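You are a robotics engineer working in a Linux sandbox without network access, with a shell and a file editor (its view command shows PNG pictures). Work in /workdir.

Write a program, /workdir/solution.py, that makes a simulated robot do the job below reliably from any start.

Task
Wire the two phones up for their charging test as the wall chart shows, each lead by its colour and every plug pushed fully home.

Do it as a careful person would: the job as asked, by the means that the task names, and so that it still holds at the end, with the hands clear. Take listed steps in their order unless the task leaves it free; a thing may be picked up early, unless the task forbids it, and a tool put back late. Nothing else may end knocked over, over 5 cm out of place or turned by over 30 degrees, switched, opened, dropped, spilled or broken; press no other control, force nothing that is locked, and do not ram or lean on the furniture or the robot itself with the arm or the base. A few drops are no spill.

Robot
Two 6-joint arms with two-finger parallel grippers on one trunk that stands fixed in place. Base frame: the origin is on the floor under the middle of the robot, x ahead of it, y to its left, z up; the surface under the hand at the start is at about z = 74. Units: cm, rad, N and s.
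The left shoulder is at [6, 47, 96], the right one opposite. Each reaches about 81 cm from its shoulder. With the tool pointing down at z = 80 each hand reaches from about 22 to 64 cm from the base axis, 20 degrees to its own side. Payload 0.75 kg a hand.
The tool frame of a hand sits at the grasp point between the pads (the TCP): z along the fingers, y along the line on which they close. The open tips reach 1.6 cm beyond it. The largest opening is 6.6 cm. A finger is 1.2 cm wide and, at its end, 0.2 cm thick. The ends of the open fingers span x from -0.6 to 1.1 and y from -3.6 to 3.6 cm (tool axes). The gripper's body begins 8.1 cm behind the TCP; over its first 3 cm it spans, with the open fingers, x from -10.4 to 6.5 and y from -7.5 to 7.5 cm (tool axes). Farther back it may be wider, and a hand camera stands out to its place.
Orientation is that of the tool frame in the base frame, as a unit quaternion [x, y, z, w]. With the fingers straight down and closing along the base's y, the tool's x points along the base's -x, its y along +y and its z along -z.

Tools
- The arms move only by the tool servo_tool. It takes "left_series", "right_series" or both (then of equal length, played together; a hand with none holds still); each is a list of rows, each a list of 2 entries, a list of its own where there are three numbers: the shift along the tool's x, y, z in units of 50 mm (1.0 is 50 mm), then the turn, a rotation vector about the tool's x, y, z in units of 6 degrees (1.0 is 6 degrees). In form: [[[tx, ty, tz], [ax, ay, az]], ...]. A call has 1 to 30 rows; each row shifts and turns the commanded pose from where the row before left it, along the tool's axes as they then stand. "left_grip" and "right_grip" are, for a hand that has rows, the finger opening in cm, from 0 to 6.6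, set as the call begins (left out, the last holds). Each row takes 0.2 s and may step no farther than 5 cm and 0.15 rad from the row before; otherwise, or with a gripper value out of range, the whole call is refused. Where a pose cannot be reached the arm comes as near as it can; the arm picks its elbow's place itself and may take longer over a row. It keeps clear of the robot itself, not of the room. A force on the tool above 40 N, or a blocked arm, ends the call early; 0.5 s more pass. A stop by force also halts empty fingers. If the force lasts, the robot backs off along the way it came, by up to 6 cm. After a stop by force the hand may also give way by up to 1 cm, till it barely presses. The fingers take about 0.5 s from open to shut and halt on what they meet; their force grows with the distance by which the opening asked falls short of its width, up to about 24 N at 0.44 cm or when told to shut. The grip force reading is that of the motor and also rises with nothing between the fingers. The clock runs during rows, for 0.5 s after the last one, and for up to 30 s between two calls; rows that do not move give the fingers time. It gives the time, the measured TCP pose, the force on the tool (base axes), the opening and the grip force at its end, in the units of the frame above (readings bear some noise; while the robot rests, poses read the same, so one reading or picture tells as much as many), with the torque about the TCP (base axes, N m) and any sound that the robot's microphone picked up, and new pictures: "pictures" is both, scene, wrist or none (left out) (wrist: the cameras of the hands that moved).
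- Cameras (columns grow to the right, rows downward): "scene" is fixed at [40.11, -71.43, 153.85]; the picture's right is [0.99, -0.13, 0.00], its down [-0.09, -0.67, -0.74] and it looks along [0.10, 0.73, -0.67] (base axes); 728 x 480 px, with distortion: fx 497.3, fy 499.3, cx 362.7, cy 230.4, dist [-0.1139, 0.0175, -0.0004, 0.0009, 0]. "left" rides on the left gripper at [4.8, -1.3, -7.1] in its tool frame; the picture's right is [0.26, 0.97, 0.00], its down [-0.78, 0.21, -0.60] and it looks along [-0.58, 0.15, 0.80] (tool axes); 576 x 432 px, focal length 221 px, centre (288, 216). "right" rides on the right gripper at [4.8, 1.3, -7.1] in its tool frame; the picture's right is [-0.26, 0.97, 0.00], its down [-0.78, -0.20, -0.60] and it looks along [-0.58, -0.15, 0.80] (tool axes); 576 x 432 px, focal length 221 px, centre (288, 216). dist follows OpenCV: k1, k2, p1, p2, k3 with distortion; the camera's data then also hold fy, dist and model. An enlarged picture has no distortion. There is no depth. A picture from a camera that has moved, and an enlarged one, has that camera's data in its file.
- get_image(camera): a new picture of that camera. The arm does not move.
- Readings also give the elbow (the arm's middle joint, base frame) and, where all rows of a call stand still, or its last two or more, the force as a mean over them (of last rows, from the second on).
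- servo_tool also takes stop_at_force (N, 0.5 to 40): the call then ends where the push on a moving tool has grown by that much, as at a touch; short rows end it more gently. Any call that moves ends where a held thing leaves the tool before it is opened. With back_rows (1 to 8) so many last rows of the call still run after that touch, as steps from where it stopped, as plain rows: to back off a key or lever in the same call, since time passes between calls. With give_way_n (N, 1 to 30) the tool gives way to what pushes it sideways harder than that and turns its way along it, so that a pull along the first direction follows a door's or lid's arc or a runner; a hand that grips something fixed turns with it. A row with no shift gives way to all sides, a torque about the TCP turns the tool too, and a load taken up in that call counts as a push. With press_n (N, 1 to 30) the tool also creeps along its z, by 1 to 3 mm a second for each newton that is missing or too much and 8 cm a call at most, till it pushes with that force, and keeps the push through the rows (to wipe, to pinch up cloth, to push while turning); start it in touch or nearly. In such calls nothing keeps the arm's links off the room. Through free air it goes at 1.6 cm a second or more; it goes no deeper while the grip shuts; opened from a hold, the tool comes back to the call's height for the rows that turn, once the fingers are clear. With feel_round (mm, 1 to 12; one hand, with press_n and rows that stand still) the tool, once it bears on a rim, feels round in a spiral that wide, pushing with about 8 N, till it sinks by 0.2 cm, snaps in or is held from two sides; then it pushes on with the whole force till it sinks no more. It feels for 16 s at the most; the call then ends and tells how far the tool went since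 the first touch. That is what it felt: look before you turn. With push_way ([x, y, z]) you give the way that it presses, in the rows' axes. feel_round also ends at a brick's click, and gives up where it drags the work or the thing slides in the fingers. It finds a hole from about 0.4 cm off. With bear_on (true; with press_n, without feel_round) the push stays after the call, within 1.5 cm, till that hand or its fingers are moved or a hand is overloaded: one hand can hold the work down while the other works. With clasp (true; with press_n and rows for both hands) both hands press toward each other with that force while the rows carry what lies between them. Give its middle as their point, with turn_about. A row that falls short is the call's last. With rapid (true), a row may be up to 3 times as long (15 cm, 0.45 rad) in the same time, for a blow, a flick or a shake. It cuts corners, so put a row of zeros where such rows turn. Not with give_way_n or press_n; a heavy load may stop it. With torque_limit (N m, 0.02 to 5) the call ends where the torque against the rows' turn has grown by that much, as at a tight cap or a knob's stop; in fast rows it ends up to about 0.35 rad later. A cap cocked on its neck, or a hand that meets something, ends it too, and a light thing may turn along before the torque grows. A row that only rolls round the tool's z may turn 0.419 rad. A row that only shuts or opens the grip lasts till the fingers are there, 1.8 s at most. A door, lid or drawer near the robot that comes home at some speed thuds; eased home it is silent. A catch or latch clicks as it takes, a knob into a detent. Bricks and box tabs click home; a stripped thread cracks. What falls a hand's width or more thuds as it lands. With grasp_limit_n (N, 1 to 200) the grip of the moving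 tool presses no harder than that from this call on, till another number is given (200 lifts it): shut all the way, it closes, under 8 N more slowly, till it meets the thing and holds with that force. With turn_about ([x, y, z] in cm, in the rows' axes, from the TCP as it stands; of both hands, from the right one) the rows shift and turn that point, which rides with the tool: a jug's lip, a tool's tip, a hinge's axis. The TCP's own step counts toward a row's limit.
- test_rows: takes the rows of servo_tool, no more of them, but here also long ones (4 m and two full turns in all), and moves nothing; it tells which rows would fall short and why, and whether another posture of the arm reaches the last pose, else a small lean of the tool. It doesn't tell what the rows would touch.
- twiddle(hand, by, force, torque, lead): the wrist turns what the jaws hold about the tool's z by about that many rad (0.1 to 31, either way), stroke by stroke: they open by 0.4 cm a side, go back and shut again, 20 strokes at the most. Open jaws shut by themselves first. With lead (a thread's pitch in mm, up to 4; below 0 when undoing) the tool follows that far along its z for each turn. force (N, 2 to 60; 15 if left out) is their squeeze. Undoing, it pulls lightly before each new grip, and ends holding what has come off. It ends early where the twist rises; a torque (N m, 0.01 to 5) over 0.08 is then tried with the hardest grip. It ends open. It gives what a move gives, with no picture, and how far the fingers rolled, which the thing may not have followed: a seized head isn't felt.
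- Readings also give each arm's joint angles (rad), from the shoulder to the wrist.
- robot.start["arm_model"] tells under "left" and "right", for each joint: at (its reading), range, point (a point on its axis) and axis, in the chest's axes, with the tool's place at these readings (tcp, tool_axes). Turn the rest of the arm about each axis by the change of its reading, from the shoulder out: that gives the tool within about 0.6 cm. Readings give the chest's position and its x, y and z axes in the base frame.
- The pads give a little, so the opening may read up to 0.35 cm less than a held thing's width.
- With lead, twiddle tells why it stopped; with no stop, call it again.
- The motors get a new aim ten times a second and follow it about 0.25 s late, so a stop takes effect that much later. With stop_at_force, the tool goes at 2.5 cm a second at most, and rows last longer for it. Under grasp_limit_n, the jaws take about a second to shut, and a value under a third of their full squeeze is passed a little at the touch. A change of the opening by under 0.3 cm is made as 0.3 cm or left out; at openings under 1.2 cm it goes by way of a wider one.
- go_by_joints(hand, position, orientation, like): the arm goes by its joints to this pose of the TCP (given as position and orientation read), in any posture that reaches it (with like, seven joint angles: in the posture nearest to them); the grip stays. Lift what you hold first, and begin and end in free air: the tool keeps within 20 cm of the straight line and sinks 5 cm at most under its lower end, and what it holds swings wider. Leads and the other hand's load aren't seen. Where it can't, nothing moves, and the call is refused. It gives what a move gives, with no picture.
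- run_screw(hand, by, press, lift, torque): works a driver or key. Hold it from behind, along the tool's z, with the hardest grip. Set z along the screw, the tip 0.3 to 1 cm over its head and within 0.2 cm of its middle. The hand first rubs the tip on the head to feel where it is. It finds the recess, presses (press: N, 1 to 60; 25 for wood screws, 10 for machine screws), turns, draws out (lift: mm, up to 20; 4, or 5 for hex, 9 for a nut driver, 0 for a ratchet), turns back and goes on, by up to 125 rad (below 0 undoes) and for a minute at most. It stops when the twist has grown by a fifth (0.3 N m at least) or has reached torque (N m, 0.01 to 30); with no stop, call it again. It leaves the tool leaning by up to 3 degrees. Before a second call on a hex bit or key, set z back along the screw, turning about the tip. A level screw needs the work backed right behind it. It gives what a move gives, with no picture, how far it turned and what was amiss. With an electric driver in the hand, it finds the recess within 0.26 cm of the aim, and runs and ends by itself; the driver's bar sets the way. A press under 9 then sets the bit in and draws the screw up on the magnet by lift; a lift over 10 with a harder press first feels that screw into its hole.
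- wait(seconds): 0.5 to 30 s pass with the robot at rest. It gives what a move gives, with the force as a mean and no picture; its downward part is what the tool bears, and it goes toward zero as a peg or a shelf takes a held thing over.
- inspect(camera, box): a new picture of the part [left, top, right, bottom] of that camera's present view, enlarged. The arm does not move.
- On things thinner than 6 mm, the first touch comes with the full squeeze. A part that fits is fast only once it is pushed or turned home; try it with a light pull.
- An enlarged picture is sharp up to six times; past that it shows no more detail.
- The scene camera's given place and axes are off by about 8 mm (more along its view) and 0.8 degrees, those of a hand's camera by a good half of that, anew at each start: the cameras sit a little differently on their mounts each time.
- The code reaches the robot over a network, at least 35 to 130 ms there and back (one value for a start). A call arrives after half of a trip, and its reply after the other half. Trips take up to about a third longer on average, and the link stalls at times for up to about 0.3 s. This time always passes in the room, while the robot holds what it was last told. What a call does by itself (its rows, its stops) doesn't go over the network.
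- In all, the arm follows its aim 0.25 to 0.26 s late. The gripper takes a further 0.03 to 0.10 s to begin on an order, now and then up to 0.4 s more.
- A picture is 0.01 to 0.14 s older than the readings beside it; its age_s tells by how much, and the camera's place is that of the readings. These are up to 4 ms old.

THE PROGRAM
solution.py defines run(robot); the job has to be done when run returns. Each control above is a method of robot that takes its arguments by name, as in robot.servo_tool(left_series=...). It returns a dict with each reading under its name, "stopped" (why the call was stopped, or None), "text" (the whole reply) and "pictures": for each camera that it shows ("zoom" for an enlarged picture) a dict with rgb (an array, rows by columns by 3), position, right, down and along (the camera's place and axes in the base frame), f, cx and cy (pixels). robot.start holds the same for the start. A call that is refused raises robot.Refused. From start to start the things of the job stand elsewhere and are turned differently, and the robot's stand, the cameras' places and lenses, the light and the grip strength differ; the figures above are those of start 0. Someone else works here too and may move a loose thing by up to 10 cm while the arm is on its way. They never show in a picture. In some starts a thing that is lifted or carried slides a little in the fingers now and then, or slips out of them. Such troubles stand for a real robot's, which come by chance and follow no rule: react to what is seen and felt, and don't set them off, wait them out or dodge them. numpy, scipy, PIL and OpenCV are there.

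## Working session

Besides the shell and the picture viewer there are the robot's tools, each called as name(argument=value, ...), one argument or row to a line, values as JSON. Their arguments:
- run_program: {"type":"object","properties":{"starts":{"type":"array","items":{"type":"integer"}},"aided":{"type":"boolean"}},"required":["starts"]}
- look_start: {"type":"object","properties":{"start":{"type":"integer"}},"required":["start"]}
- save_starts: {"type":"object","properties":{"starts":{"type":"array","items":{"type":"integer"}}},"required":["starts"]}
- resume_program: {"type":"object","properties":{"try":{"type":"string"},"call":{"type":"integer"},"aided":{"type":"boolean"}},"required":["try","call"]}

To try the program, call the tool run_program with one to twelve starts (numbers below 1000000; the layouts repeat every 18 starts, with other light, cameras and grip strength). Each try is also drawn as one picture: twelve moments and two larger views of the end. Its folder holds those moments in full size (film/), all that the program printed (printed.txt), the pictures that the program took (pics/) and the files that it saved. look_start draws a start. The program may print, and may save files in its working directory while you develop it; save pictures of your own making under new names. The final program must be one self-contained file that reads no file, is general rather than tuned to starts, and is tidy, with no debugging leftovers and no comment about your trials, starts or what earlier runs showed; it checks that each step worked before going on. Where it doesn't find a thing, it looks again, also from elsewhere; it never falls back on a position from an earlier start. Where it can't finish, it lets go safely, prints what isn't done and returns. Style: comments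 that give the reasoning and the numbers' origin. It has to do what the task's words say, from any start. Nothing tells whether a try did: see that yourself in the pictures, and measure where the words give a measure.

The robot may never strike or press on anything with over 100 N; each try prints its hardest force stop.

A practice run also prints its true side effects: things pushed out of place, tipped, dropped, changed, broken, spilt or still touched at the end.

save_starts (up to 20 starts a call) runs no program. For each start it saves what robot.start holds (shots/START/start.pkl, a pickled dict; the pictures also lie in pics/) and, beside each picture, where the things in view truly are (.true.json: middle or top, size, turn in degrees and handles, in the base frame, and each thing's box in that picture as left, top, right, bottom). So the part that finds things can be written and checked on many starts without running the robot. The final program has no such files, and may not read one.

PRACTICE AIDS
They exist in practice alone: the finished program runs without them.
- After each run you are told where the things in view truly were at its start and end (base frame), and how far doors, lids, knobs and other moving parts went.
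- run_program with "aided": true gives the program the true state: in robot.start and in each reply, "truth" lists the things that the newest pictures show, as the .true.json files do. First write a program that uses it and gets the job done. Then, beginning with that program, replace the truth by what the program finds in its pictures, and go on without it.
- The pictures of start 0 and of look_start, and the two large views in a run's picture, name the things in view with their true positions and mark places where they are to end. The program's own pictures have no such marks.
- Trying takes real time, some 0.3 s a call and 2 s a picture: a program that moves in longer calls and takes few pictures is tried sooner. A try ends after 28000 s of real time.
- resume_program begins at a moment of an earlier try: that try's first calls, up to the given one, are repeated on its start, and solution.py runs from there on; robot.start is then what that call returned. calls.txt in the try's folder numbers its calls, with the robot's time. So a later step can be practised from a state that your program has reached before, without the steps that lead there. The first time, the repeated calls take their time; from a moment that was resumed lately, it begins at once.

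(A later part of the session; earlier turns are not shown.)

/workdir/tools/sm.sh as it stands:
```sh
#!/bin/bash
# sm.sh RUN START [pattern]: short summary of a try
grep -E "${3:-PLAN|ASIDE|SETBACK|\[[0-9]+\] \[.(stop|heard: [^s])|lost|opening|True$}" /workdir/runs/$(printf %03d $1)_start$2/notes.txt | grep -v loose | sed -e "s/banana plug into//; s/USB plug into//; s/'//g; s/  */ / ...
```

```bash
cd /workdir; sed -n 300,600p src/50_hand.py
```

```text
        end.fumbles += 1
        plug = self.come_over(end, plug, grip)
        if plug is None:
            raise Setback("the plug is not where it was")
        plug = self.close_on(end, plug, grip, end.shape.width, DOWN, see, 0.1 if high else 0.3)
        end.fumbles = 0
        return plug

    def draw_back(self, end, plug, grip):
        """With this grip on its cord, draw a plug that the fingers cannot take backward, and off the devices."""
        seen = self.come_over(end, plug, grip)
        plug = plug if seen is None else upright(*seen[:3, 3], heading(seen))
        self.close_on(end, plug, grip, CORD_WIDTH, DOWN, lambda last: last)
        self.relax()
        lifted = shift(z=1.2) @ self.aim
        self.move(lifted, pose(-6 * unit(plug[:3, 0] + (0.4, 0, 0))) @ lifted, step=1.0, rest=2)
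        self.let_go(end)

    def grasp_at_socket(self, end, depth):
        """Take hold of a plug whose shoulder is at this depth. Set by the socket, the fingers square the plug."""
        def see(_):
            end.device.renew(self.look_at(end.front()), 1.0)
            return end.socket() @ shift(x=depth)
        grip = end.grip(end.pitch)
        self.play([], grip=end.shape.width + 2.4, rest=2)
        # From behind, which keeps the fingers off the supply's knobs.
        way = (end.socket() @ grip)[:3, 2]
        plug = self.close_on(end, end.socket() @ shift(x=depth), grip, end.shape.width, way, see)
        self.relax()
        # Here it is the hand that gives way as the fingers shut.
        self.held = inverse(self.tool) @ plug

    def check_grip(self, end):
        view = self.find_held(end)
        if overlaid(view, end.shape, view.tool @ self.held):
            raise Setback("another cord lies across the plug")

    def lift(self, back=0.0):
        """Take the gripped plug off the table, first drawing it `back` cm out from under what may lie on it."""
        self.relax()
        out = pose(-back * (self.tool @ self.held)[:3, 0]) @ self.aim
        self.move(shift(z=0.8) @ self.aim, shift(z=1.0) @ out, shift(z=3.2) @ out, step=1.0, rest=2)

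    def carry_to(self, goal):
        """Carry the lifted plug to this pose of the tool, far enough back to pass the devices."""
        lift = max(0.0, TABLE + CARRY_HEIGHT - (self.tool @ self.held)[2, 3])
        balls = np.vstack([HAND_BALLS, np.r_[carry(self.held, (1.0, 0, 0)), 1.0]])
        for back in (0, 3, 6, 9):
            lifted = shift(-min(back, 3), 0, lift) @ self.tool
            between = shift(x=-back) @ displaced(lifted, difference(lifted, goal) / 2)
            way = [lifted, between, goal] if back else [lifted, goal]
            gaps = self.clearance(route(lifted, way, 2.0), balls)
            if gaps.min() > min(3.0, gaps[-1] - 0.3):
                break
        # Tipped down, the wrist stays bent where the arm would otherwise not get through.
        way = [max((tool @ turn("y", degrees) for degrees in (0, 10, 20)),
                   key=lambda tipped: min(0.3, self.ease_of(tipped))) for tool in way[:-1]]
        self.go(*way, goal, step=2.0, rest=2)

    def let_go(self, end):
        """Open the fingers and take them up and back. Going back, the hand drifts sideways by a centimetre."""
        back = -(self.tool @ self.held)[:3, 0]
        self.play([], grip=end.shape.width + 2.4, rest=3)
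        self.held = None
        self.move(pose(0.6 * back) @ shift(z=1.8) @ self.aim, pose(3.5 * back) @ shift(z=5) @ self.aim, rest=2)

    def put_down(self, end, plug):
        """Lay the held plug on the table at this pose. The fingers are opened whatever happens."""
        try:
            if self.opening > 0.3:
                lying = plug @ inverse(self.held)
                self.carry_to(shift(z=CARRY_HEIGHT - 1) @ lying)
                self.move(displaced(self.aim, difference(self.tool, shift(z=0.2) @ lying)), step=1.0, rest=2)
        finally:
            self.let_go(end)

    # -- Putting it in --------------------------------------------------------

    def lookout(self, end, held):
        return end.socket() @ shift(-end.shape.tip - 5.5, 0, LOOKOUT_HEIGHT - end.place[2, 3]) @ inverse(held)

    def tool_at(self, end, depth, offset=(0, 0)):
        """The tool's pose with the plug square to its socket, its tip `depth` cm inside and `offset` (y, z) aside."""
        return end.socket() @ shift(depth - end.shape.tip, *offset) @ inverse(self.held)

    def approach(self, end, depth, offset=(0, 0)):
        if self.clearance(self.tool_at(end, end.shape.tip)) < 0.15:
            raise Setback("the plug has slid too far in the fingers")
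        aim = displaced(self.aim, difference(self.tool, self.tool_at(end, depth, offset)))
        if not self.arrive(aim, end.socket()[:3, 0], 2.0):
            raise Setback("the arm was held up before the socket")

    def bring(self, end):
        """Carry the plug that was just lifted to 4.5 cm before its socket."""
        self.carry_to(self.lookout(end, self.held))
        self.see_socket(end, 2.0, follow=False)
        self.go(self.tool_at(end, -4.5), step=1.5)

    def slip(self, end):
        """The way (y, z of the socket) in which the tip slides over the front when it is driven against it.

        The arm is stiff along itself and soft across, so it gives way sideways.
        """
        rates = end.socket()[:3, :3].T @ self.chain.forward(self.angles)[1][:3]
        give = rates @ (rates / STIFFNESS).T
        return unit(-give[1:, 0] / give[0, 0])

    def sweep(self, end, across):
        """Let the tip slide over the hole, `across` cm beside its middle, so that it drops in.

        The hole leaves 0.5 mm all round, less than the arm can be placed to. A
        slide finds it from 1.2 mm beside its line and anywhere along it.
        Gives the tip's pose in the socket's frame.
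        """
        along = self.slip(end)
        aside = np.array([-along[1], along[0]])
        offset = across * aside - 0.28 * along
        for _ in range(6):
            # Come in by stages: the depth is the least certain of what is seen.
            first = self.tip(end)[0, 3] < -1.5
            self.approach(end, -0.9 if first else -0.45, offset)
            tip = self.see_socket(end, 0.6 if first else 0.4)
            miss = offset - tip[1:3, 3]
            if (abs(miss @ aside) < 0.1 and abs(miss @ along) < 0.16 and -0.7 < tip[0, 3] < -0.1
                    and np.abs(twist(tip)[3:]).max() < np.radians(2)):
                break
        self.drag, axes = self.load, end.socket()[:3, :3]
        steps = np.arange(0.13, 0.85 - tip[0, 3], 0.13)
        self.play([pose(axes @ (step, *(miss * min(1.0, step / 0.4)))) @ self.aim for step in steps], rest=3)
        tip = self.see_socket(end, 0.4)
        note(self, "SWEEP", across, along, tip[:3, 3], axes.T @ (self.load - self.drag)[:3])  #dev
        if np.hypot(*tip[1:3, 3]) > 0.35 or (tip[0, 3] < 0.35 and tip[1:3, 3] @ along > 0.2):
            raise Miss("the tip slid past the hole")
        return tip

    def bear(self, point, force, wiggle=()):
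        """Press with `force` (N) at `point`, beyond the joints' drag. `wiggle`: degrees to roll the wrist by, in turn.

        The readings scatter by 1.5 N, so only part of what they show amiss is made good at a time.
        """
        wanted = self.wrench(point, force)
        aim = self.sprung(self.aim, wanted - self.pressing + 0.6 * (self.pressing + self.load - self.drag))
        self.pressing = wanted
        return self.move(*(aim @ turn("z", degrees) for degrees in wiggle), aim, step=1.2, rest=3)

    def push_home(self, end, tip, enough=17):
        """Push straight, harder by steps, till the plug is heard to snap in, or is seen home under `enough` N.

        A plug snaps at 13 to 16 N, and the supply and the holder slide at about
        17. Leaning down adds to their grip on the mat.
        """
        self.pressing, self.sounds, start = self.drag - self.load, [], end.socket()
        # By 11.5 N a tip that is in the hole has gone on by a quarter of its length; one on the rim has not.
        least = min(tip[0, 3] + 0.14 * end.shape.tip, 0.6 * end.shape.tip)
        for force in (7, 10, 11.5, 13, 14, 15, 16, 17, 18.5, 20, 22):
            # In the hole's mouth the tip is steered to the middle.
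            axes = end.socket()[:3, :3]
            sideways = -axes[:, 1:] @ unit(tip[1:3, 3]) if tip[0, 3] < 0.25 else DOWN
            point = carry(end.socket(), tip[:3, 3])
            went = self.bear(point, force * axes[:, 0] + 2.0 * sideways, WIGGLE)
            if any("snap" in sound for sound in self.sounds):
                note(self, "push", force, tip[:3, 3], end.socket()[:3, :3].T @ (self.load - self.drag)[:3], True)  #dev
                # The catch takes 0.15 cm before the shoulder meets the front.
                self.bear(point, 13 * axes[:, 0] + 2.0 * DOWN, WIGGLE)
                return
            tip = self.see_socket(end, 0.5)
            slid = (inverse(start) @ end.socket())[0, 3]
            note(self, "push", force, tip[:3, 3], end.socket()[:3, :3].T @ (self.load - self.drag)[:3], "slid", slid)  #dev
            # Short of its catch, a plug stands out by 0.2 cm.
            if force >= enough and tip[0, 3] > end.shape.tip - 0.07:
                return
            if slid > 1.0:
                raise Setback("the device slides away before the plug is home")
            if not went or (force > 11 and tip[0, 3] < least) or (force > 8 and tip[0, 3] < 0.12):
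                break
        raise Miss("the plug does not go in")

    def draw_out(self, end):
        """Back off from the socket, to where the plug hangs free."""
        self.relax()
        out = min(self.tip(end)[0, 3], -3.0)
        self.move(displaced(self.aim, difference(self.tool, self.tool_at(end, out))), step=0.7, rest=2)

    def put_in(self, end):
        for across in (0, 0.1, -0.1, 0.19, -0.19):
            # From here the plug's shoulder shows against the plain front, below the socket.
            self.approach(end, -2.5)
            self.find_held(end)
            self.see_socket(end, 0.6, follow=False)
            try:
                return self.push_home(end, self.sweep(end, across))
            except Miss as miss:
                note(self, "MISS", miss)  #dev
                self.draw_out(end)
        raise Setback("the plug does not go in")

    def put_back_in(self, end):
        """Push a loosened plug home, or else put it in anew. One that was not out past its catch makes no sound."""
        try:
            self.drag = np.zeros(6)
            self.find_held(end)
            self.push_home(end, self.see_socket(end, 0.6, follow=False), 14)
        except Miss as miss:
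            note(self, "MISS", miss)  #dev
            self.draw_out(end)
            self.put_in(end)

    # -- Holding the meter down -----------------------------------------------

    def holds(self, meter):
        """Tool poses within reach that set the fingers' ends on the meter's top, and their y on the meter."""
        depth, half, height = DEVICE_SIZES["meter"]
        places = spots(np.linspace(2.5, depth - 2, 5), np.linspace(2 - half, half - 2, 9), height)
        points, shoulder = carry(meter.pose, places), self.chain.points[1]
        outward = np.degrees(np.arctan2(*(points.mean(0) - shoulder)[1::-1]))
        tools = []
        for inward, pitch, roll in spots((-15, 0, 15, 30, 45, 60), (20, 30, 42, 55), (-60, -30, 0, 30, 60)):
            axes = turn("z", outward - self.sign * inward) @ hand_axes(pitch) @ turn("z", roll)
            tools += [pose(point, axes[:3, :3]) for point in points - carry(axes, FINGER_NEAR)]
        tools, sides = np.array(tools), np.resize(places[:, 1], len(tools))
        # The wrist is 20 cm behind the TCP; at 60.6 cm from the shoulder the elbow is straight.
        near = np.linalg.norm(tools[:, :3, 3] - 20 * tools[:, :3, 2] - shoulder, axis=1) < 59
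        return tools[near], sides[near]

    def best_hold(self, end, other, holds):
        """Where to press on the meter while the other hand is at `other`: (merit up to 1, tool pose or None).

        The nearer to the plug's line, the less the meter can turn about the fingers.
        """
        tools, sides = holds
        if len(tools):
            gaps = np.minimum(hands_apart(tools, other), 1.5 + self.clearance(tools, HAND_BALLS[BULKY]))
            askew = np.abs(tools[:, 2, 1]) + np.abs(tools[:, 2, 2] + 0.67)
            merits = np.minimum(gaps, 5.0) / 5.0 * (1 - np.abs(sides - end.place[1, 3]) / 50 - askew / 5)
            for index in np.argsort(-merits)[:60]:
                if gaps[index] > 2.0 and self.ease_of(*self.hold_way(tools[index])) > 0.15:
                    self.gap = gaps[index]  #dev
                    return merits[index], tools[index]
        return 0.0, None

    def hold_way(self, tool):
        """From its own side and from above, over the supply's top."""
        above = shift(z=4.0) @ tool
        return [shift(-3, 14 * self.sign, 10) @ above, shift(z=5) @ above @ shift(z=-3), above, tool]

    def hold_down(self, tool):
        """Set the shut fingers on the meter and press down with 20 N, which trebles its grip on the mat."""
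        self.parked = False
        self.way_back = self.hold_way(tool)[-2::-1]
        self.go(*self.way_back[::-1], grip=0, rest=2)
        self.move(displaced(self.aim, difference(self.tool, shift(z=-0.4) @ tool)), step=0.7, rest=2)
        note(self, "hold touch", difference(tool, self.tool)[:3], self.load[:3], self.gap)  #dev
        self.drag, self.pressing = np.zeros(6), -self.load
        for force in (12, 20, 20):
            self.bear(carry(self.tool, FINGER_NEAR), force * DOWN)
        note(self, "hold", difference(tool, self.tool)[:3], self.load[:3])  #dev
        # Farther off its place than this, it could be in the other hand's way.
        if self.load[2] < 12 or np.linalg.norm(difference(tool, self.tool)[:3]) > 1.8:
            raise Setback("the other hand cannot hold the meter down")

    def release(self):
        self.relax()
        self.move(shift(z=3) @ self.aim)
        self.parked = self.travel(*self.way_back, self.parking)
```

```bash
cd /workdir; cat src/60_job.py
```

```text
# ---------------------------------------------------------------------------
# The job.
# ---------------------------------------------------------------------------


def wall_chart(supply, meter, holder):
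    """The leads' ends in pairs, each with its socket."""
    ends = [End("red", BANANA, meter, "PLUS"), End("red", BANANA, supply, "PLUS"),
            End("black", BANANA, supply, "MINUS"), End("black", BANANA, meter, "MINUS"),
            End("blue", WIDE, meter, "OUT B"), End("blue", SMALL, holder, "blue phone"),
            End("white", WIDE, meter, "OUT A"), End("white", SMALL, holder, "white phone")]
    for index, end in enumerate(ends):
        end.partner = ends[index ^ 1]
    # The two USB leads have to cross. In this order the white one stays on top, and they do not get linked.
    for earlier, later in ((4, 6), (6, 5), (5, 7)):
        ends[later].after = ends[earlier]
    return ends


def fit_offsets(hands, devices, sightings):
    """Set the joints' offsets and the devices' poses so that the sightings agree. Gives how far each still misses.

    The joints read up to 6 degrees wrong, which puts the hand up to 4 cm off.
    But the devices stand still and level on the table, whichever hand sees
    them from wherever. A sighting is (hand, device, told pose, joint readings,
    device's pose in the tool's frame), and should be good to 0.2 cm and 0.7 degrees.
    """
    def misses(values):
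        for hand, offsets in zip(hands, values[:12].reshape(2, 6)):
            hand.set_offsets(offsets)
        for device, (x, y, degrees) in zip(devices, values[12:].reshape(-1, 3)):
            device.pose = upright(x, y, TABLE, degrees)
        return np.array([twist(inverse(device.pose @ middle) @ told @ hand.chain.slant(angles) @ seen @ middle)
                         for hand, device, told, angles, seen in sightings]) / spread(0.2, 0.7)

    middle = shift(z=4)
    first = np.r_[np.zeros(12), np.ravel([(*device.pose[:2, 3], heading(device.pose)) for device in devices])]
    best = least_squares(lambda values: np.r_[values[:12] / np.radians(3), misses(values).ravel()], first,
                         loss="soft_l1", x_scale="jac").x
    return np.abs(misses(best)).max(1)


# The hand's (pitch, yaw, roll) in degrees for sighting the meter and its own device, spread over those of the work.
METER_SIGHTS = ((48, -20, 0), (72, 0, 0), (58, 15, -25), (60, -25, 30))
OWN_SIGHTS = ((46, 0, 0), (64, -20, 20))
MOST_SETBACKS = 6


class Job:
    def __init__(self, robot):
        self.devices = supply, self.meter, holder = [Device(name) for name in ("supply", "meter", "holder")]
        self.ends = wall_chart(*self.devices)
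        self.hands = left, right = [Hand(robot, side, self.devices) for side in ("left", "right")]
        left.twin, right.twin = right, left
        # Each hand watches over the leads between the meter and the device on its own side.
        self.own = {left: supply, right: holder}
        self.watcher = right  # the hand on whose side the work goes on
        self.calibrated = False
        self.end = None  # the end in hand

    def use(self, hand):
        """Only one arm moves about over the bench at a time."""
        hand.twin.park()
        hand.parked = False
        return hand

    def waiting(self):
        return [end for end in self.ends if not end.home and end.setbacks < MOST_SETBACKS]

    # -- Finding --------------------------------------------------------------

    def calibrate(self):
        """Find the devices and the arms' offsets, and once more if the sightings do not agree."""
        for _ in range(2):
            sightings = []
            for hand in self.hands:
                self.use(hand).survey([self.meter, self.own[hand]])
                for device, sights in ((self.meter, METER_SIGHTS), (self.own[hand], OWN_SIGHTS)):
                    seen = [hand.sight(device, *angles) for angles in sights if device.sure]
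                    sightings += [(hand, device, *sighting) for sighting in seen if sighting]
            self.survey()
            note_sightings(self, sightings)  #dev
            if all(sum(sighting[0] is hand for sighting in sightings) >= 3 for hand in self.hands):
                misses = fit_offsets(self.hands, self.devices, sightings)
                note(None, "CALIBRATED", misses, *(np.degrees(hand.chain.offsets) for hand in self.hands), *(six(d.pose) for d in self.devices))  #dev
                self.calibrated = np.percentile(misses, 80) < 3.5
                if self.calibrated:
                    return
        raise Setback("the devices cannot be made out well enough")

    def survey(self):
        """Find the devices that are in doubt. What the nearer hand cannot find, the other looks for."""
        for anything in (False, True):
            for hand in (self.watcher, self.watcher.twin):
                missing = [device for device in self.devices
                           if not device.sure and (anything or device in (self.meter, self.own[hand]))]
                if missing:
                    self.use(hand).survey(missing)
        for device in self.devices:
            if device.pose is None:
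                raise Setback(f"the {device.name} is not to be seen")
            device.level()
            device.sure = True

    # -- Choosing -------------------------------------------------------------

    def options(self, hand):
        """The ends on this hand's side that are due and whose plugs it sees: (hindrance, end, overview)."""
        waiting = self.waiting()
        ends = [end for end in waiting if end.wing == hand.sign and end.after not in waiting]
        if not ends:
            return []
        overview = Overview(self.use(hand), self.ends, (self.meter.pose + self.own[hand].pose)[1, 3] / 2)
        seen = [end for end in ends if end in overview.plugs]
        note(hand, "OPTIONS", [(e.colour, e.device.name, int(overview.hindrance(e))) for e in seen])  #dev
        for end in ends if not seen else ():
            end.setbacks += 2
            end.trouble = "the plug is not to be seen"
            # It may have stayed in the socket's mouth at the last try. The check at the end will show that.
            end.home = end.hand is not None and end.setbacks < MOST_SETBACKS
        return [(overview.hindrance(end) + 0.6 * end.setbacks, end, overview) for end in seen]

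    def ways(self, hand, end):
        """The ways in which this hand can put this end in, with the other one's help at the meter.

        Each is (merit, pitch, roll), the best first. Under 40 degrees of pitch
        the hand's camera would sweep the table.
        """
        ways, helper = [], hand.twin
        holds = helper.holds(self.meter) if end.device is self.meter else None
        for end.roll in (0, -15, 15, -30, 30) if end.shape.round else (0,):
            for pitch in range(40, 77, 6):
                merit = hand.putting_merit(end, pitch)
                if merit > 0 and holds:
                    hold_merit, _ = helper.best_hold(end, end.socket() @ end.grip(pitch), holds)
                    merit = np.sqrt(merit) * (0.1 + hold_merit)
                if merit > 0:
                    ways.append((merit, pitch, end.roll))
        end.roll = 0
        return sorted(ways, reverse=True)

    def best_way(self, end, ways, plug):
        """Of both hands' ways, the best for a plug that lies at `plug`: (merit, hand, pitch, roll)."""
        best = (0.0, None, 0, 0)
        for hand in self.hands:
            takings = {}
            for merit, pitch, roll in ways[hand]:
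                if merit > best[0]:
                    if pitch not in takings:
                        takings[pitch] = np.sqrt(max(0.0, hand.taking_merit(plug @ end.grip(pitch))))
                    if merit * takings[pitch] > best[0]:
                        best = (merit * takings[pitch], hand, pitch, roll)
        return best

    # -- Doing ----------------------------------------------------------------

    def seat(self, hand, end, push):
        """Run `push` on the held plug, with the other hand on the meter if it goes there, and let go."""
        end.hand, helper, hold = hand, hand.twin, None
        if end.device is self.meter:
            _, hold = helper.best_hold(end, end.socket() @ inverse(hand.held), helper.holds(self.meter))
        try:
            if hold is not None:
                helper.hold_down(hold)
            push(end)
            end.home = True
        finally:
            hand.relax()
            if not end.home:
                hand.draw_out(end)
            if hold is not None:
                helper.release()
        hand.let_go(end)

    def plug_in(self, hand, end, overview):
        plug = overview.plugs[end]
        try:
            plug = self.use(hand).grasp(end, plug, end.pitch)
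            hand.lift()
            hand.check_grip(end)
            hand.bring(end)
            self.seat(hand, end, hand.put_in)
        finally:
            if hand.held is not None:
                # A bare spot gives the next try a better start.
                hand.put_down(end, next((place for place in overview.spots_for(end, 0)
                                         if hand.taking_merit(place @ end.grip(end.pitch)) > 0.1), plug))

    def lay_aside(self, end, overview, places, will_do=lambda place: True):
        """Move a plug to the first of these places that will do, with whichever hand can."""
        self.end, plug = end, overview.plugs[end]
        end.moves += 1
        # Upright fingers have their whole ends at one height, which a high grip needs.
        high = overview.crowded[end] or end.snagged
        pitches = (82, 72, 90, 64, 56, 48, 40) if high else (64, 56, 76, 88, 48, 40)
        grips = [(hand, pitch) for hand in (overview.hand, overview.hand.twin) for pitch in pitches
                 if end.fumbles < 2 and hand.taking_merit(plug @ end.grip(pitch)) > 0.05]
        for place in filter(will_do, places):
            for hand, pitch in grips:
                if hand.taking_merit(place @ end.grip(pitch)) > 0.1:
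                    note(hand, "ASIDE", end, six(plug), six(place), pitch, high)  #dev
                    try:
                        self.use(hand).grasp(end, plug, pitch, high)
                        hand.lift(3.0 if high else 0.0)
                    finally:
                        if hand.held is not None:
                            hand.put_down(end, place)
                    return
        if grips:
            raise Setback("there is no place to lay the plug aside")
        end.fumbles = 0
        for grip in (shift(x=-behind) @ end.grip(pitch) for behind in (3, 5, 7) for pitch in (56, 72)):
            for hand in (overview.hand, overview.hand.twin):
                if hand.taking_merit(plug @ grip) > 0.05:
                    note(hand, "DRAW", end, six(plug), six(grip))  #dev
                    return self.use(hand).draw_back(end, plug, grip)
        raise Setback("the plug cannot be reached")

    def connect(self, end, overview):
        """Put this end's plug in, or else clear the way for that."""
        self.end, covered, tangle = end, overview.covered_by(end), overview.tangle()
        if tangle:
            upper, past = tangle
            return self.lay_aside(upper, overview, overview.spots_for(upper, 0, past=past))
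        if overview.hemmed_in(end):
            return self.lay_aside(end, overview, overview.spots_for(end, 0))
        if covered:
            return self.lay_aside(covered[0], overview, overview.spots_for(covered[0], 0, (end, end.partner)))
        ways = {hand: self.ways(hand, end) for hand in self.hands}
        ideal = max((way[0] for way in sum(ways.values(), [])), default=0)
        merit, hand, end.pitch, end.roll = self.best_way(end, ways, overview.plugs[end])
        note(overview.hand, "PLAN", end, merit, hand and hand.side, end.pitch, end.roll, ideal)  #dev
        # A way that is far worse than the ideal one is not worth the move that it saves.
        if merit > 0.4 * ideal / (1 + end.moves):
            return self.plug_in(hand, end, overview)
        if not ideal or end.moves > 4:
            raise Setback("the socket cannot be reached with the plug")
        end.roll = 0

        def will_do(place):
            # Let go, the plug swings away from its partner by up to 40 degrees as the lead straightens.
            swung = place @ turn("z", 35 * overview.side(end))
            return all(self.best_way(end, ways, plug)[0] > 0.5 * ideal for plug in (place, swung))
        return self.lay_aside(end, overview, overview.spots_for(end, 1), will_do)

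    def step(self):
        """Do the least hindered end, staying on one side of the bench while that goes well."""
        if not self.calibrated:
            self.calibrate()
        self.survey()
        options = []
        for hand in (self.watcher, self.watcher.twin):
            if not any(option[0] == 0 for option in options):
                options += self.options(hand)
        if options:
            _, end, overview = min(options, key=lambda option: option[0])
            self.watcher = overview.hand
            self.connect(end, overview)

    def check(self, end):
        """Look whether this plug is still home and square, and push it home again if it is not. True if it was."""
        self.survey()
        self.end, hand = end, self.use(end.hand)
        depths = []
        for seen in (hand.see_seated(end, nearer) for nearer in (0, 3)):
            if seen is not None:
                # The depth is seen to 0.1 cm, and a cord's pull leans a USB plug that is home by some degrees.
                if seen[0, 3] > -0.15 and seen[0, 0] > np.cos(np.radians(9)):
                    return True
                depths.append(seen[0, 3])
        end.trouble = "it has come loose"
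        end.setbacks += 1
        if depths:
            hand.grasp_at_socket(end, np.mean(depths))
        end.home = False
        try:
            if depths:
                self.seat(hand, end, hand.put_back_in)
        finally:
            if hand.held is not None:
                hand.put_down(end, end.device.pose @ shift(-8, end.place[1, 3], end.shape.height / 2))
        return False

    def attempt(self, action, *arguments):
        """Run one step. After a setback the devices are sought anew, as one of them may have been moved."""
        self.end = None
        try:
            return action(*arguments)
        except Setback as setback:
            note(self.hands[0], "SETBACK", self.end, setback)  #dev
            for end in [self.end] if self.end else self.waiting():
                end.setbacks += 1
                end.trouble = str(setback)
            for device in self.devices:
                device.sure = False
            return False

    def do(self):
        for _ in range(4):
            while self.waiting():
                self.attempt(self.step)
            seated = sorted((end for end in self.ends if end.home),
                            key=lambda end: (end.hand.parked, end.socket()[1, 3]))
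            doubtful = [end for end in seated if not self.attempt(self.check, end)]
            if not doubtful:
                break
        for hand in self.hands:
            self.attempt(hand.park)
        for end in self.ends:
            if not end.home or end in doubtful:
                print(f"Not done: {end}: {end.trouble}.")


def run(robot):
    robot = Log(robot)  #dev
    Job(robot).do()
    finish(robot)  #dev
```

```bash
cd /workdir; cat tools/dv.py | head -60; cat tools/off.py; cat /tmp/loose.py; cat tools/dev.py
```

```text
import sys,glob; sys.path.insert(0,'/workdir/tools'); from mont import mont; from lg import rundir
d=rundir(sys.argv[1]); fs=[]
for a in sys.argv[4:]:
    lo,hi=(map(int,a.split('-')) if '-' in a else (int(a),int(a)))
    fs+=[f for f in sorted(glob.glob(d+'/dbg/*.jpg')) if lo<=int(f[-8:-4])<=hi]
mont(fs,'/workdir/view/a.png',int(sys.argv[2]),float(sys.argv[3]),[f[-8:-4] for f in fs])
"""offline: exec the solution + dev helpers"""
import sys,glob; sys.path.insert(0,'/workdir/tools')
exec(''.join(open(f).read() for f in sorted(glob.glob('/workdir/src/[0-9]*.py'))+['/workdir/tools/dev.py']))
from lg import load,getpic; from mont import mont
class FakeRobot:
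    def __init__(s,start): s.start=start

def states(r):
    f=open(f'/workdir/runs/{r}/states.pkl','rb'); ST={}
    try:
        while True:
            n,*st=pickle.load(f); ST[n]=st
    except EOFError: pass
    return ST
import glob,re,numpy as np
R=[]
for d in sorted(glob.glob('runs/03[5-69]_*')):
    for l in open(d+'/notes.txt'):
        if ' loose ' in l:
            m=re.search(r'^(\d+) . loose (\w+) (\w+).*?\[(.*?)\] \[(.*?)\] \[(.*?)\] (\d+)',l)
            sh=max(float(x) for x in re.findall(r'\d\.\d+',m.group(6))); yaw=float(m.group(5).split()[2])
            R.append((m.group(2),sh,int(m.group(7)),yaw,d[5:],m.group(1)))
for c in('red','black','blue','white'):
    s=np.array([r[1] for r in R if r[0]==c]); print(c,len(s),np.percentile(s,[1,5,25,50]))
print([r for r in R if abs(r[3])>95 and r[1]>.55])
print([r for r in R if .5<r[1]<.72])

# ---- dev only ----
import pickle, sys
np.set_printoptions(precision=2, suppress=True, linewidth=170)
class Log:
    def __init__(self,robot):
        global ROBOT; ROBOT=self
        self.r=robot; self.start=robot.start; self.Refused=robot.Refused
        self.f=open('log.pkl','wb'); self.n=0; self.truth={}
        self._put('start',{},robot.start)
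    def _put(self,name,kw,rep):
        d={k:v for k,v in rep.items() if k!='pictures'}
        if rep.get('truth'): self.truth=rep['truth']
        d['pictures']={c:{a:(b if a!='rgb' else cv2.imencode('.png',b)[1]) for a,b in p.items()} for c,p in (rep.get('pictures') or {}).items()}
        for p in (rep.get('pictures') or {}).values(): p['call']=self.n
        pickle.dump((self.n,name,kw,d),self.f); self.f.flush()
    def __getattr__(self,name):
        def call(**kw):
            dump_state(self.n)
            rep=getattr(self.r,name)(**kw); self.n+=1; self._put(name,kw,rep)
            odd=[l for l in rep.get('text','').split('\n') if l and not l.startswith(('left_','right_','chest','clock','left joints','right joints')) and 'times; it has' not in l and name=='servo_tool']
            odd=[l[:110] for l in odd if not l.startswith('stops so far')]
            if odd and LOGF: print(f'   [{self.n}]',odd,file=LOGF,flush=True)
            return rep
        return call
_vinit=View.__init__
def _vi(self,picture,*a):
    _vinit(self,picture,*a); self.call=picture.get('call',-1)
View.__init__=_vi
def draw(view,outline,where,im=None):
    im=view.rgb.astype('u1').copy() if im is None else im
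    if not len(outline.points): return im
    px,nr=normals_in(view,carry(where,outline.points),outline.tangents@where[:3,:3].T)
    ok=view.inside(px)
    if not ok.any(): return im
    off,found=find_edges(view,px[ok],nr[ok],outline.weights[ok],2.5)
    for u,o,f in zip(px[ok],off,found):
        cv2.circle(im,(int(u[0]*16),int(u[1]*16)),18,(0,255,255) if f and abs(o)<1.2 else (255,0,255),-1,cv2.LINE_AA,4)
    return im
_fit=fit_outline
DRAWN={}
def fit_outline(view,outline_of,*a,**k):
    f=_fit(view,outline_of,*a,**k); f.dbg=([view],outline_of); return f
def keep(f,tag=''):
    views,outline_of=f.dbg
    for v in views:
        im=DRAWN[v.call]=draw(v,outline_of(v,f.pose),f.pose,DRAWN.get(v.call)); 
        import os; os.makedirs('dbg',exist_ok=True); cv2.imwrite(f'dbg/{v.call:04d}.jpg',im[...,::-1],[1,92])
def six(T):
    t=twist(T); return f'{t[:3]} {np.degrees(t[3:]).round(1)}'
def resumed(robot,run):
    """dev: make a resumed robot.start look like a full start"""
    import glob
    first=pickle.load(open(glob.glob(f'/workdir/runs/{run:03d}_*')[0]+'/log.pkl','rb'))[3]
    for p in first['pictures'].values(): p['rgb']=cv2.imdecode(p['rgb'],1)
    now=dict(robot.start); robot=Log(robot); robot.start=first
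    arms={h:Arm(robot,h) for h in('left','right')}
    for h,a in arms.items(): a.calibrate(first['pictures'][h]); a.read(now); a.aim=a.tool
    return robot,arms
LOGF=None; ROBOT=None
def note(arm,*a):
    global LOGF
    LOGF=LOGF or open('notes.txt','w')
    print(ROBOT.n if ROBOT else 0,arm.side[0].upper() if arm else '-',*[round(x,2) if isinstance(x,float) else x for x in a],file=LOGF,flush=True)
def finish(robot):
    robot.get_image(camera='scene')

JOB=None; STATEF=None
_jinit=Job.__init__
def _ji(self,robot):
    global JOB
    _jinit(self,robot); JOB=self
Job.__init__=_ji
def dump_state(n,path='states.pkl'):
    global STATEF
    if JOB is None: return
    STATEF=STATEF or open(path,'wb')
    pickle.dump((n,[dict({k:v for k,v in h.__dict__.items() if k not in('robot','chain','reply','twin','devices')},offsets=h.chain.offsets) for h in JOB.hands],
        [(e.home,e.roll,e.hand and e.hand.side,e.pitch,e.moves,e.snagged) for e in JOB.ends],[(d.pose,d.sure) for d in JOB.devices]),STATEF); STATEF.flush()
def set_state(job,st):
    hs,es,ds=st
    for h,s in zip(job.hands,hs): h.__dict__.update(s); h.chain.offsets=s['offsets']
    for e,o in zip(job.ends,es): e.home,e.roll,side,e.pitch,e.moves,e.snagged=o; e.hand=side and job.hands[side=='right']
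    for d,o in zip(job.devices,ds): d.pose,d.sure=o
    job.calibrated=True
def note_sightings(job,sightings):
    pickle.dump([(h.side,d.name,*r) for h,d,*r in sightings],open('sightings.pkl','wb'))
def resume_job(robot,run,call):
    import glob
    d=glob.glob(f'/workdir/runs/{run}')[0]
    first=pickle.load(open(d+'/log.pkl','rb'))[3]
    for p in first['pictures'].values(): p['rgb']=cv2.imdecode(p['rgb'],1)
    now=dict(robot.start); robot=Log(robot); robot.start=first
    job=Job(robot); f=open(d+'/states.pkl','rb')
    while True:
        n,*st=pickle.load(f)
        if n==call: break
    set_state(job,st)
    for h in job.hands: h.read(now)
    return robot,job
def tr(robot,*keys):
    return [(t['name'][:11],t['centre'],t.get('yaw'),t.get('tilt')) for t in robot.truth if any(k in t['name'] for k in keys) and 'lead' not in t['name']]
```

```bash
cd /workdir; ls runs | tail -50; bash tools/sm.sh 039 518 | head -120
```

```text
033_start5
033_start7
034_start1003
034_start111
034_start112
034_start116
034_start117
034_start121
034_start133
034_start140
034_start205
034_start318
035_start0
035_start1
035_start1003
035_start112
035_start117
035_start14
035_start15
035_start17
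035_start205
035_start318
035_start5
035_start6
036_start24
036_start31
036_start34
036_start35
036_start38
036_start39
036_start42
036_start43
036_start44
036_start46
036_start47
036_start6
037_start47
038_start47
039_start504
039_start505
039_start506
039_start507
039_start508
039_start509
039_start513
039_start514
039_start516
039_start518
039_start519
039_start520tools/sm.sh: line 3: printf: 039: invalid octal number
grep: /workdir/runs/003_start518/notes.txt: No such file or directory
```

```bash
cd /workdir; bash tools/sm.sh 39 518 'loose|SETBACK|MISS|PLAN|ASIDE|no plug| plug ' | cut -c1-200 | head -70; python3 tools/dv.py 39.518 4 0.6 114-130
```

```text
57 R PLAN blue wide meter OUT B 0.29 left 40 0 0.29
60 L plug [44.95 6.87 74.71] [-0.4 -1.2 -0.3] off [-0.04 0.24 0.23] 0.94 82
62 L plug [44.93 6.78 74.76] [-0.3 -1.1 -0.4] off [-0.02 -0.09 0.05] 0.96 81
64 L plug [44.88 6.8 74.78] [ 0. -0.5 -0.1] off [-0.05 0.02 0.02] 0.91 72
101 R PLAN white wide meter OUT A 0.0 None 0 0 0.79
101 R ASIDE white wide meter OUT A [ 47.77 -10.82 74.48] [ 0. 0. -5.] [41. 6. 74.48] [0. 0. 4.8] 64 False
103 R plug [ 47.46 -10.95 74.7 ] [-0. -0.5 -4.7] off [-0.31 -0.13 0.22] 0.96 92
105 R plug [ 47.44 -10.93 74.71] [ 0.2 -1. -4.7] off [-0.02 0.02 0.01] 0.95 89
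107 R plug [ 47.45 -10.91 74.7 ] [ 0.1 -1.3 -4.5] off [ 0.01 0.02 -0.02] 0.98 87
122 R PLAN white wide meter OUT A 0.41 left 58 0 0.79
126 L plug [39.05 5.67 74.9 ] [ -3.4 -1. -148.1] off [0.07 0.29 0.42] 0.81 76
128 L plug [38.93 5.6 74.8 ] [ 1.9 0.6 -147.6] off [-0.13 -0.08 -0.1 ] 0.7 62
130 L plug [38.98 5.65 74.88] [ -3.5 -1.1 -148.2] off [0.05 0.05 0.08] 0.7 62
163 L MISS the plug does not go in
180 L MISS the tip slid past the hole
195 L MISS the plug does not go in
212 L MISS the tip slid past the hole
227 L MISS the plug does not go in
238 L SETBACK white wide meter OUT A the plug does not go in
266 L ASIDE white wide meter OUT A [34.71 11.68 74.48] [ -0. -0. -117.] [40. 7. 74.48] [0. 0. 5.7] 82 True
268 L plug [34.71 11.41 74.97] [ -3.7 -0.2 -116.7] off [ 0.01 -0.27 0.49] 0.96 98
270 L plug [34.67 11.42 75.19] [ -6.3 -3.9 -116.6] off [-0.04 0. 0.22] 0.99 92
272 L plug [35.19 10.96 75.42] [ -6.5 -5. -108.4] off [ 0.52 -0.46 0.23] 0.55 52
272 L no plug
274 L plug [34.81 11.24 75.36] [ -10.2 -6.6 -114.7] off [ 0.13 -0.17 0.17] 0.99 98
291 L PLAN black supply MINUS 0.59 left 52 15 0.77
293 L plug [42.24 24.44 74.45] [ 3. -1. -13.4] off [ 0.02 -0.18 -0.1 ] 0.91 83
295 L plug [42.16 24.33 74.66] [ -0.1 0.4 -13.7] off [ 0.04 -0.13 0.11] 0.95 83
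297 L plug [42.22 24.33 74.67] [ -0.2 0.2 -13.9] off [0.06 0. 0.01] 0.98 79
354 R PLAN white wide meter OUT A 0.48 left 40 0 0.73
357 L plug [39.23 5.44 74.95] [ 4.8 3.7 -44.7] off [ 0.15 -0.02 0.47] 0.7 59
359 L plug [39.17 5.37 75.06] [ 4. 2.6 -46.4] off [-0.07 -0.07 0.12] 0.63 53
359 L no plug
361 L plug [39.62 4.93 75.21] [ 0.6 -0.7 -45.4] off [ 0.39 -0.51 0.26] 0.45 35
361 L no plug
412 R ASIDE white small holder white phone [ 47.14 -15.76 74.41] [ 0. 0. -67.1] [ 44. -24. 74.41] [0. 0. 0.4] 64 False
415 R plug [ 46.96 -15.74 74.74] [ -0.1 -0.6 -66.5] off [-0.18 0.02 0.33] 1.0 95
417 R plug [ 46.92 -15.72 74.69] [ -0.6 -0.8 -66.5] off [-0.04 0.01 -0.05] 0.99 92
419 R plug [ 46.91 -15.71 74.68] [ -0.9 -1.5 -66.2] off [-0.01 0.01 -0.01] 0.97 86
442 R ASIDE white small holder white phone [ 45.98 -19.59 74.41] [ 0. 0. -32.5] [ 44. -24. 74.41] [0. 0. 0.4] 64 False
445 R plug [ 45.63 -19.72 74.61] [ 0.2 -0.6 -32.2] off [-0.34 -0.12 0.2 ] 1.0 95
447 R plug [ 45.59 -19.68 74.63] [ -0.2 -0.9 -32.1] off [-0.05 0.03 0.02] 0.99 92
449 R plug [ 45.6 -19.69 74.62] [ -0.4 -1.4 -32.1] off [ 0.02 -0. -0.01] 0.97 86
462 R PLAN blue small holder blue phone 0.54 right 58 0 0.97
464 R plug [48.08 -5.89 74.52] [ -0.1 -1.7 -28.8] off [-0.14 -0.1 0.12] 0.99 95
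466 R plug [48.01 -5.83 74.63] [ -0.1 -1.3 -28.8] off [-0.07 0.06 0.11] 0.96 87
468 R plug [48.02 -5.83 74.63] [ -0.5 -1.6 -28.7] off [0.01 0. 0. ] 0.98 83
503 R PLAN white small holder white phone 0.98 right 58 0 0.97
505 R plug [ 43.26 -17.83 74.6 ] [ 0.6 -1. -24. ] off [-0.33 -0.13 0.2 ] 0.99 94
507 R plug [ 43.21 -17.84 74.61] [ 0.7 -0.9 -24. ] off [-0.05 -0.02 0.01] 0.99 90
509 R plug [ 43.27 -17.85 74.61] [ 0.6 -1.5 -23.8] off [ 0.06 -0.01 0.01] 1.0 85
545 L ASIDE black meter MINUS [40.01 15.24 74.55] [ 0. 0. -67.3] [46. 17. 74.55] [0. 0. 5.2] 64 False
547 L plug [40.08 14.95 74.4 ] [ -1. -1.5 -67.6] off [ 0.07 -0.28 -0.15] 1.0 95
549 L plug [40.08 14.94 74.54] [ 0.3 -2.6 -67.5] off [ 0.06 -0.14 -0.01] 0.95 87
551 L plug [40.05 15. 74.64] [ 0.1 0.5 -67.3] off [-0. 0.02 0.09] 0.94 80
553 L plug [40.05 15.02 74.64] [ 0.3 0.2 -67.5] off [-0. 0.02 -0. ] 0.93 82
567 L PLAN red meter PLUS 0.87 left 58 0 0.87
569 L plug [50.87 12.13 74.57] [ 1.1 -1.6 -3.8] off [ 0.05 -0.21 0.02] 0.99 92
571 L plug [50.77 12.04 74.74] [-1.1 -0.5 -4. ] off [-0.07 -0.09 0.19] 0.91 82
573 L plug [50.76 12.01 74.78] [-0.4 0.1 -4. ] off [-0.02 -0.03 0.04] 0.98 81
618 L ASIDE black meter MINUS [46.09 15.95 74.55] [ 0. 0. -46.6] [39. 27. 74.55] [0. 0. 5.2] 64 False
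620 L plug [46.14 15.66 74.45] [ 1. -1. -46.6] off [ 0.05 -0.29 -0.1 ] 0.99 94
622 L plug [46.14 15.6 74.58] [ 1. -2. -46.9] off [ 0.05 -0.12 0.03] 0.95 87
624 L plug [46.19 15.57 74.6 ] [ -0. 0.2 -47.3] off [ 0.05 -0.04 0.05] 0.93 80
626 L plug [46.14 15.54 74.62] [ 0.1 0.3 -47.1] off [-0.04 -0.02 0.02] 0.93 81
639 L PLAN red supply PLUS 0.8 left 40 0 0.8
641 L plug [50.56 20.17 74.62] [-0.7 -0. 0.5] off [-0.03 -0.26 0.07] 0.92 76
643 L plug [50.47 20.08 74.74] [-0.6 0.4 0.5] off [-0.09 -0.09 0.12] 0.98 79
645 L plug [50.51 20.1 74.74] [-0.5 0.2 0.5] off [0.04 0.02 0. ] 0.99 74
684 L PLAN black meter MINUS 0.77 left 52 0 0.78
```

View /workdir/view/a.png

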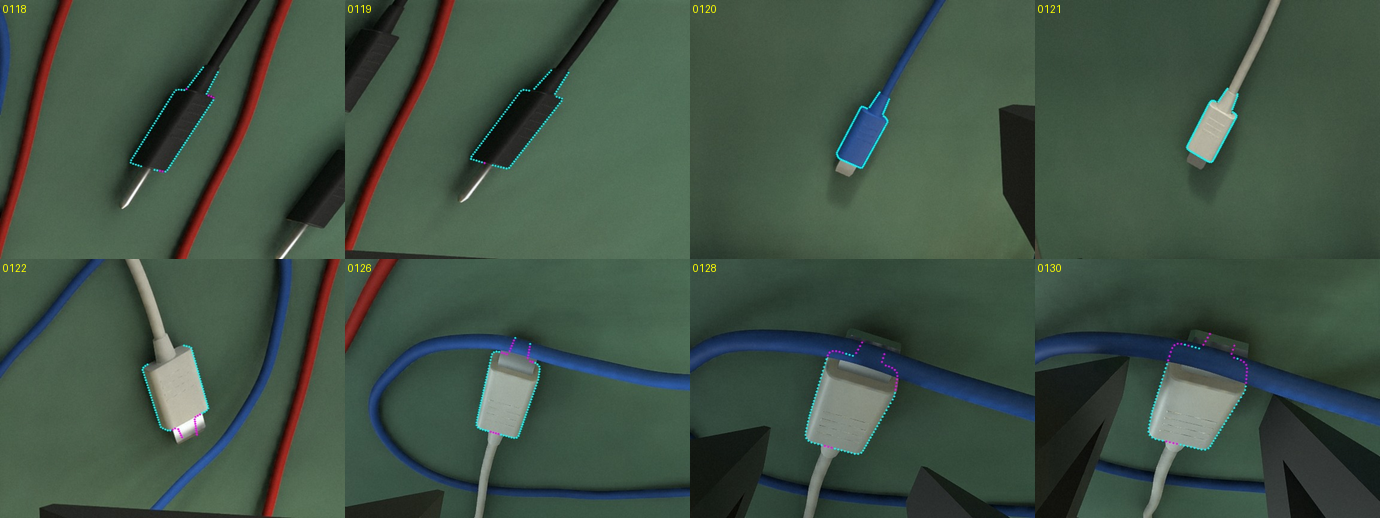

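```bash
cd /workdir; cat tools/lg.py; cat tools/mk2.py | head -50; sed -n 1,5p runs/039_start518/notes.txt; grep -n ' loose ' runs/039_start518/notes.txt | head -12
```

```text
import pickle, glob, numpy as np, json
from PIL import Image
def rundir(a):
    a=str(a).split('.'); return glob.glob(f'/workdir/runs/{int(a[0]):03d}_start'+(a[1] if len(a)>1 else '*'))[0]
def load(d):
    out=[]
    with open(d+'/log.pkl','rb') as f:
        while True:
            try: out.append(pickle.load(f))
            except (EOFError,pickle.UnpicklingError): break
    return out
def pic(d,n,cam=None):
    f=glob.glob(f'{d}/pics/{n:03d}_{cam or "*"}.png')[0]
    c=json.load(open(f[:-4]+'.json'))
    c={k:(np.array(v) if isinstance(v,list) else v) for k,v in c.items()}
    c['rgb']=np.array(Image.open(f).convert('RGB'))
    return c
import cv2
def getpic(L,n,cam=None):
    P=L[n][3]['pictures']; c=dict(P[cam] if cam else list(P.values())[0])
    c['rgb']=cv2.imdecode(c['rgb'],1); return c
if __name__=='__main__':
    import sys; from mont import mont
    L=load(rundir(sys.argv[1])); ims=[];lab=[]
    for a in sys.argv[4:]:
        lo,hi=(map(int,a.split('-')) if '-' in a else (int(a),int(a)))
        for n in range(lo,min(hi+1,len(L))):
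            for c in L[n][3]['pictures']: ims.append(getpic(L,n,c)['rgb']); lab.append(f'{n} {c}')
    mont(ims,'view/a.png',int(sys.argv[2]),float(sys.argv[3]),lab)
"""mk2.py RUN...: offline sets of held / lying plug views with the truth (in the calibrated frame)"""
exec(open('/workdir/tools/off.py').read())
import re,os
NAMES={'meter':('charge meter',7),'supply':('bench supply',9.8),'holder':('phone holder',7.6)}
SH={'banana':BANANA,'wide':WIDE,'small':SMALL}
for r in sys.argv[1:]:
    L=load('runs/'+r); ST=states(r); notes={}
    for l in open(f'runs/{r}/notes.txt'):
        if l[0].isdigit(): notes.setdefault(int(l.split()[0]),[]).append(l)
    tr={}; fix=None; cur=None; items=[]; chain=0
    for n,name,kw,d in L:
        for t in d.get('truth') or []: tr[t['name']]=t
        for l in notes.get(n-1,[]):
            m=re.search(r'(PLAN|ASIDE) (\w+) (\w+).*into (\w+) (MINUS|PLUS|OUT A|OUT B|white phone|blue phone)',l)
            if m: cur=m.groups()[1:]
            if 'CALIBRATED' in l and n in ST:
                a=np.array([ST[n][2][i][0][:2,3] for i in range(3)]); b=np.array([(upright(*tr[NAMES[k][0]]['centre'][:2],74,tr[NAMES[k][0]]['yaw']+90)@shift(-NAMES[k][1]))[:2,3] for k in('supply','meter','holder')])
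                A,Bm=a-a.mean(0),b-b.mean(0); ang=np.degrees(np.arctan2(np.sum(Bm[:,0]*A[:,1]-Bm[:,1]*A[:,0]),np.sum(A*Bm)))
                fix=shift(*a.mean(0),0.1)@turn('z',ang)@shift(*-b.mean(0))
        if name not in('inspect','get_image') or cur is None or n not in ST or kw['camera']=='scene': continue
        k=int(kw['camera']=='right'); h0,h1=ST[n-1][0][k],ST[n][0][k]; txt=''.join(notes.get(n,[]))
        if 'SEATED' in txt: cur=None; continue
        kind=None
        if ' plug [' in txt: kind='lying'
        elif h0['held'] is not None: kind=('socket' if np.allclose(h0['held'],h1['held']) and 'held change' not in txt else 'follow') if ' tip ' in txt or 'shifted' in txt else 'find'
        if not kind: continue
        sh=SH[cur[1]]; pic=list(d['pictures'].values())[0]
        if kind=='lying':
            v=[float(x) for x in re.findall(r'-?\d+\.\d*',txt.split(' plug ')[1])[:9]]; P=untwist(np.r_[v[:3],np.radians(v[3:6])]); ref=P
        else: P=None; ref=h0['tool']@h0['held']
        mid=(sh.tip-sh.length-.9)/2; T=None
        ts=[t for t in d.get('truth') or [] if t['name'].startswith(cur[0]+' '+cur[1])]
        if ts:
            t=min(ts,key=lambda t:np.linalg.norm(carry(fix,t['centre'])-carry(ref,(mid,0,0))))
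            T=fix@upright(*t['centre'],t['yaw']+90)@turn('y',90-t['tilt'])@shift(-mid)
        items.append(dict(n=n,kind=kind,end=cur,pic=pic,tool=h0['tool'],mount=h0['mount'],opening=h0['opening'],held0=h0['held'],held1=h1['held'],true=T,fit=P,off=v[6:9] if kind=='lying' else None,
             device=ST[n][2][['supply','meter','holder'].index(cur[2])][0],txt=txt))
    pickle.dump(items,open(f'sets/{r}.pkl','wb')); print(r,len(items))
3 - spot meter [54.66 12.2  72.39] [0.1 3.1 5.1] 0.93 206
3 - spot supply [56.35 31.36 72.7 ] [ 0.2  2.4 -0.4] 0.9 137
5 - spot meter [55.94 12.58 73.19] [-0.1  1.9  6.1] 1.0 222
9 - spot meter [54.58 11.12 73.35] [-1.3  3.1  4.1] 0.95 212
12 - spot meter [54.65 12.02 72.66] [-0.2  3.6  5.3] 0.96 207
17:49 R loose black banana [40.16 17.18 73.82] [ -0.2  -1.3 -14.6] [0.95] 93 False False
18:50 R loose black banana [42.33 24.56 74.22] [  0.1   0.1 -13.4] [1.0] 101 False False
19:51 R loose blue wide USB [44.99  6.63 74.52] [ 0.9 -0.6 -0.3] [0.68, 1.0] 101 False False
20:52 R loose blue small USB [44.99 -1.38 74.4 ] [-0.5 -0.6 -0.2] [0.99, 0.33] 99 False False
21:53 R loose white wide USB [ 47.77 -10.86  74.63] [-0.9 -0.6 -5. ] [0.39, 1.0] 101 False False
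22:54 R loose white small USB [ 47.08 -18.83  74.53] [-0.5  0.2 -5. ] [1.0, 0.34] 99 False False
45:97 R loose black banana [40.15 17.15 73.9 ] [  0.2  -1.2 -14.5] [0.95] 94 False False
46:98 R loose black banana [42.32 24.58 74.21] [  0.1   0.2 -13.3] [1.0] 101 False False
47:99 R loose blue small USB [47.55 -4.78 74.47] [ -0.4  -0.8 -23.2] [1.0, 0.33] 100 False False
48:100 R loose white wide USB [ 47.77 -10.82  74.63] [-0.9 -0.2 -5. ] [0.43, 1.0] 101 False False
49:101 R loose white small USB [ 47.08 -18.8   74.5 ] [-0.7  0.  -4.9] [1.0, 0.34] 99 False False
58:118 R loose black banana [40.15 17.14 73.91] [  0.1  -1.2 -14.5] [0.94] 93 False False
```

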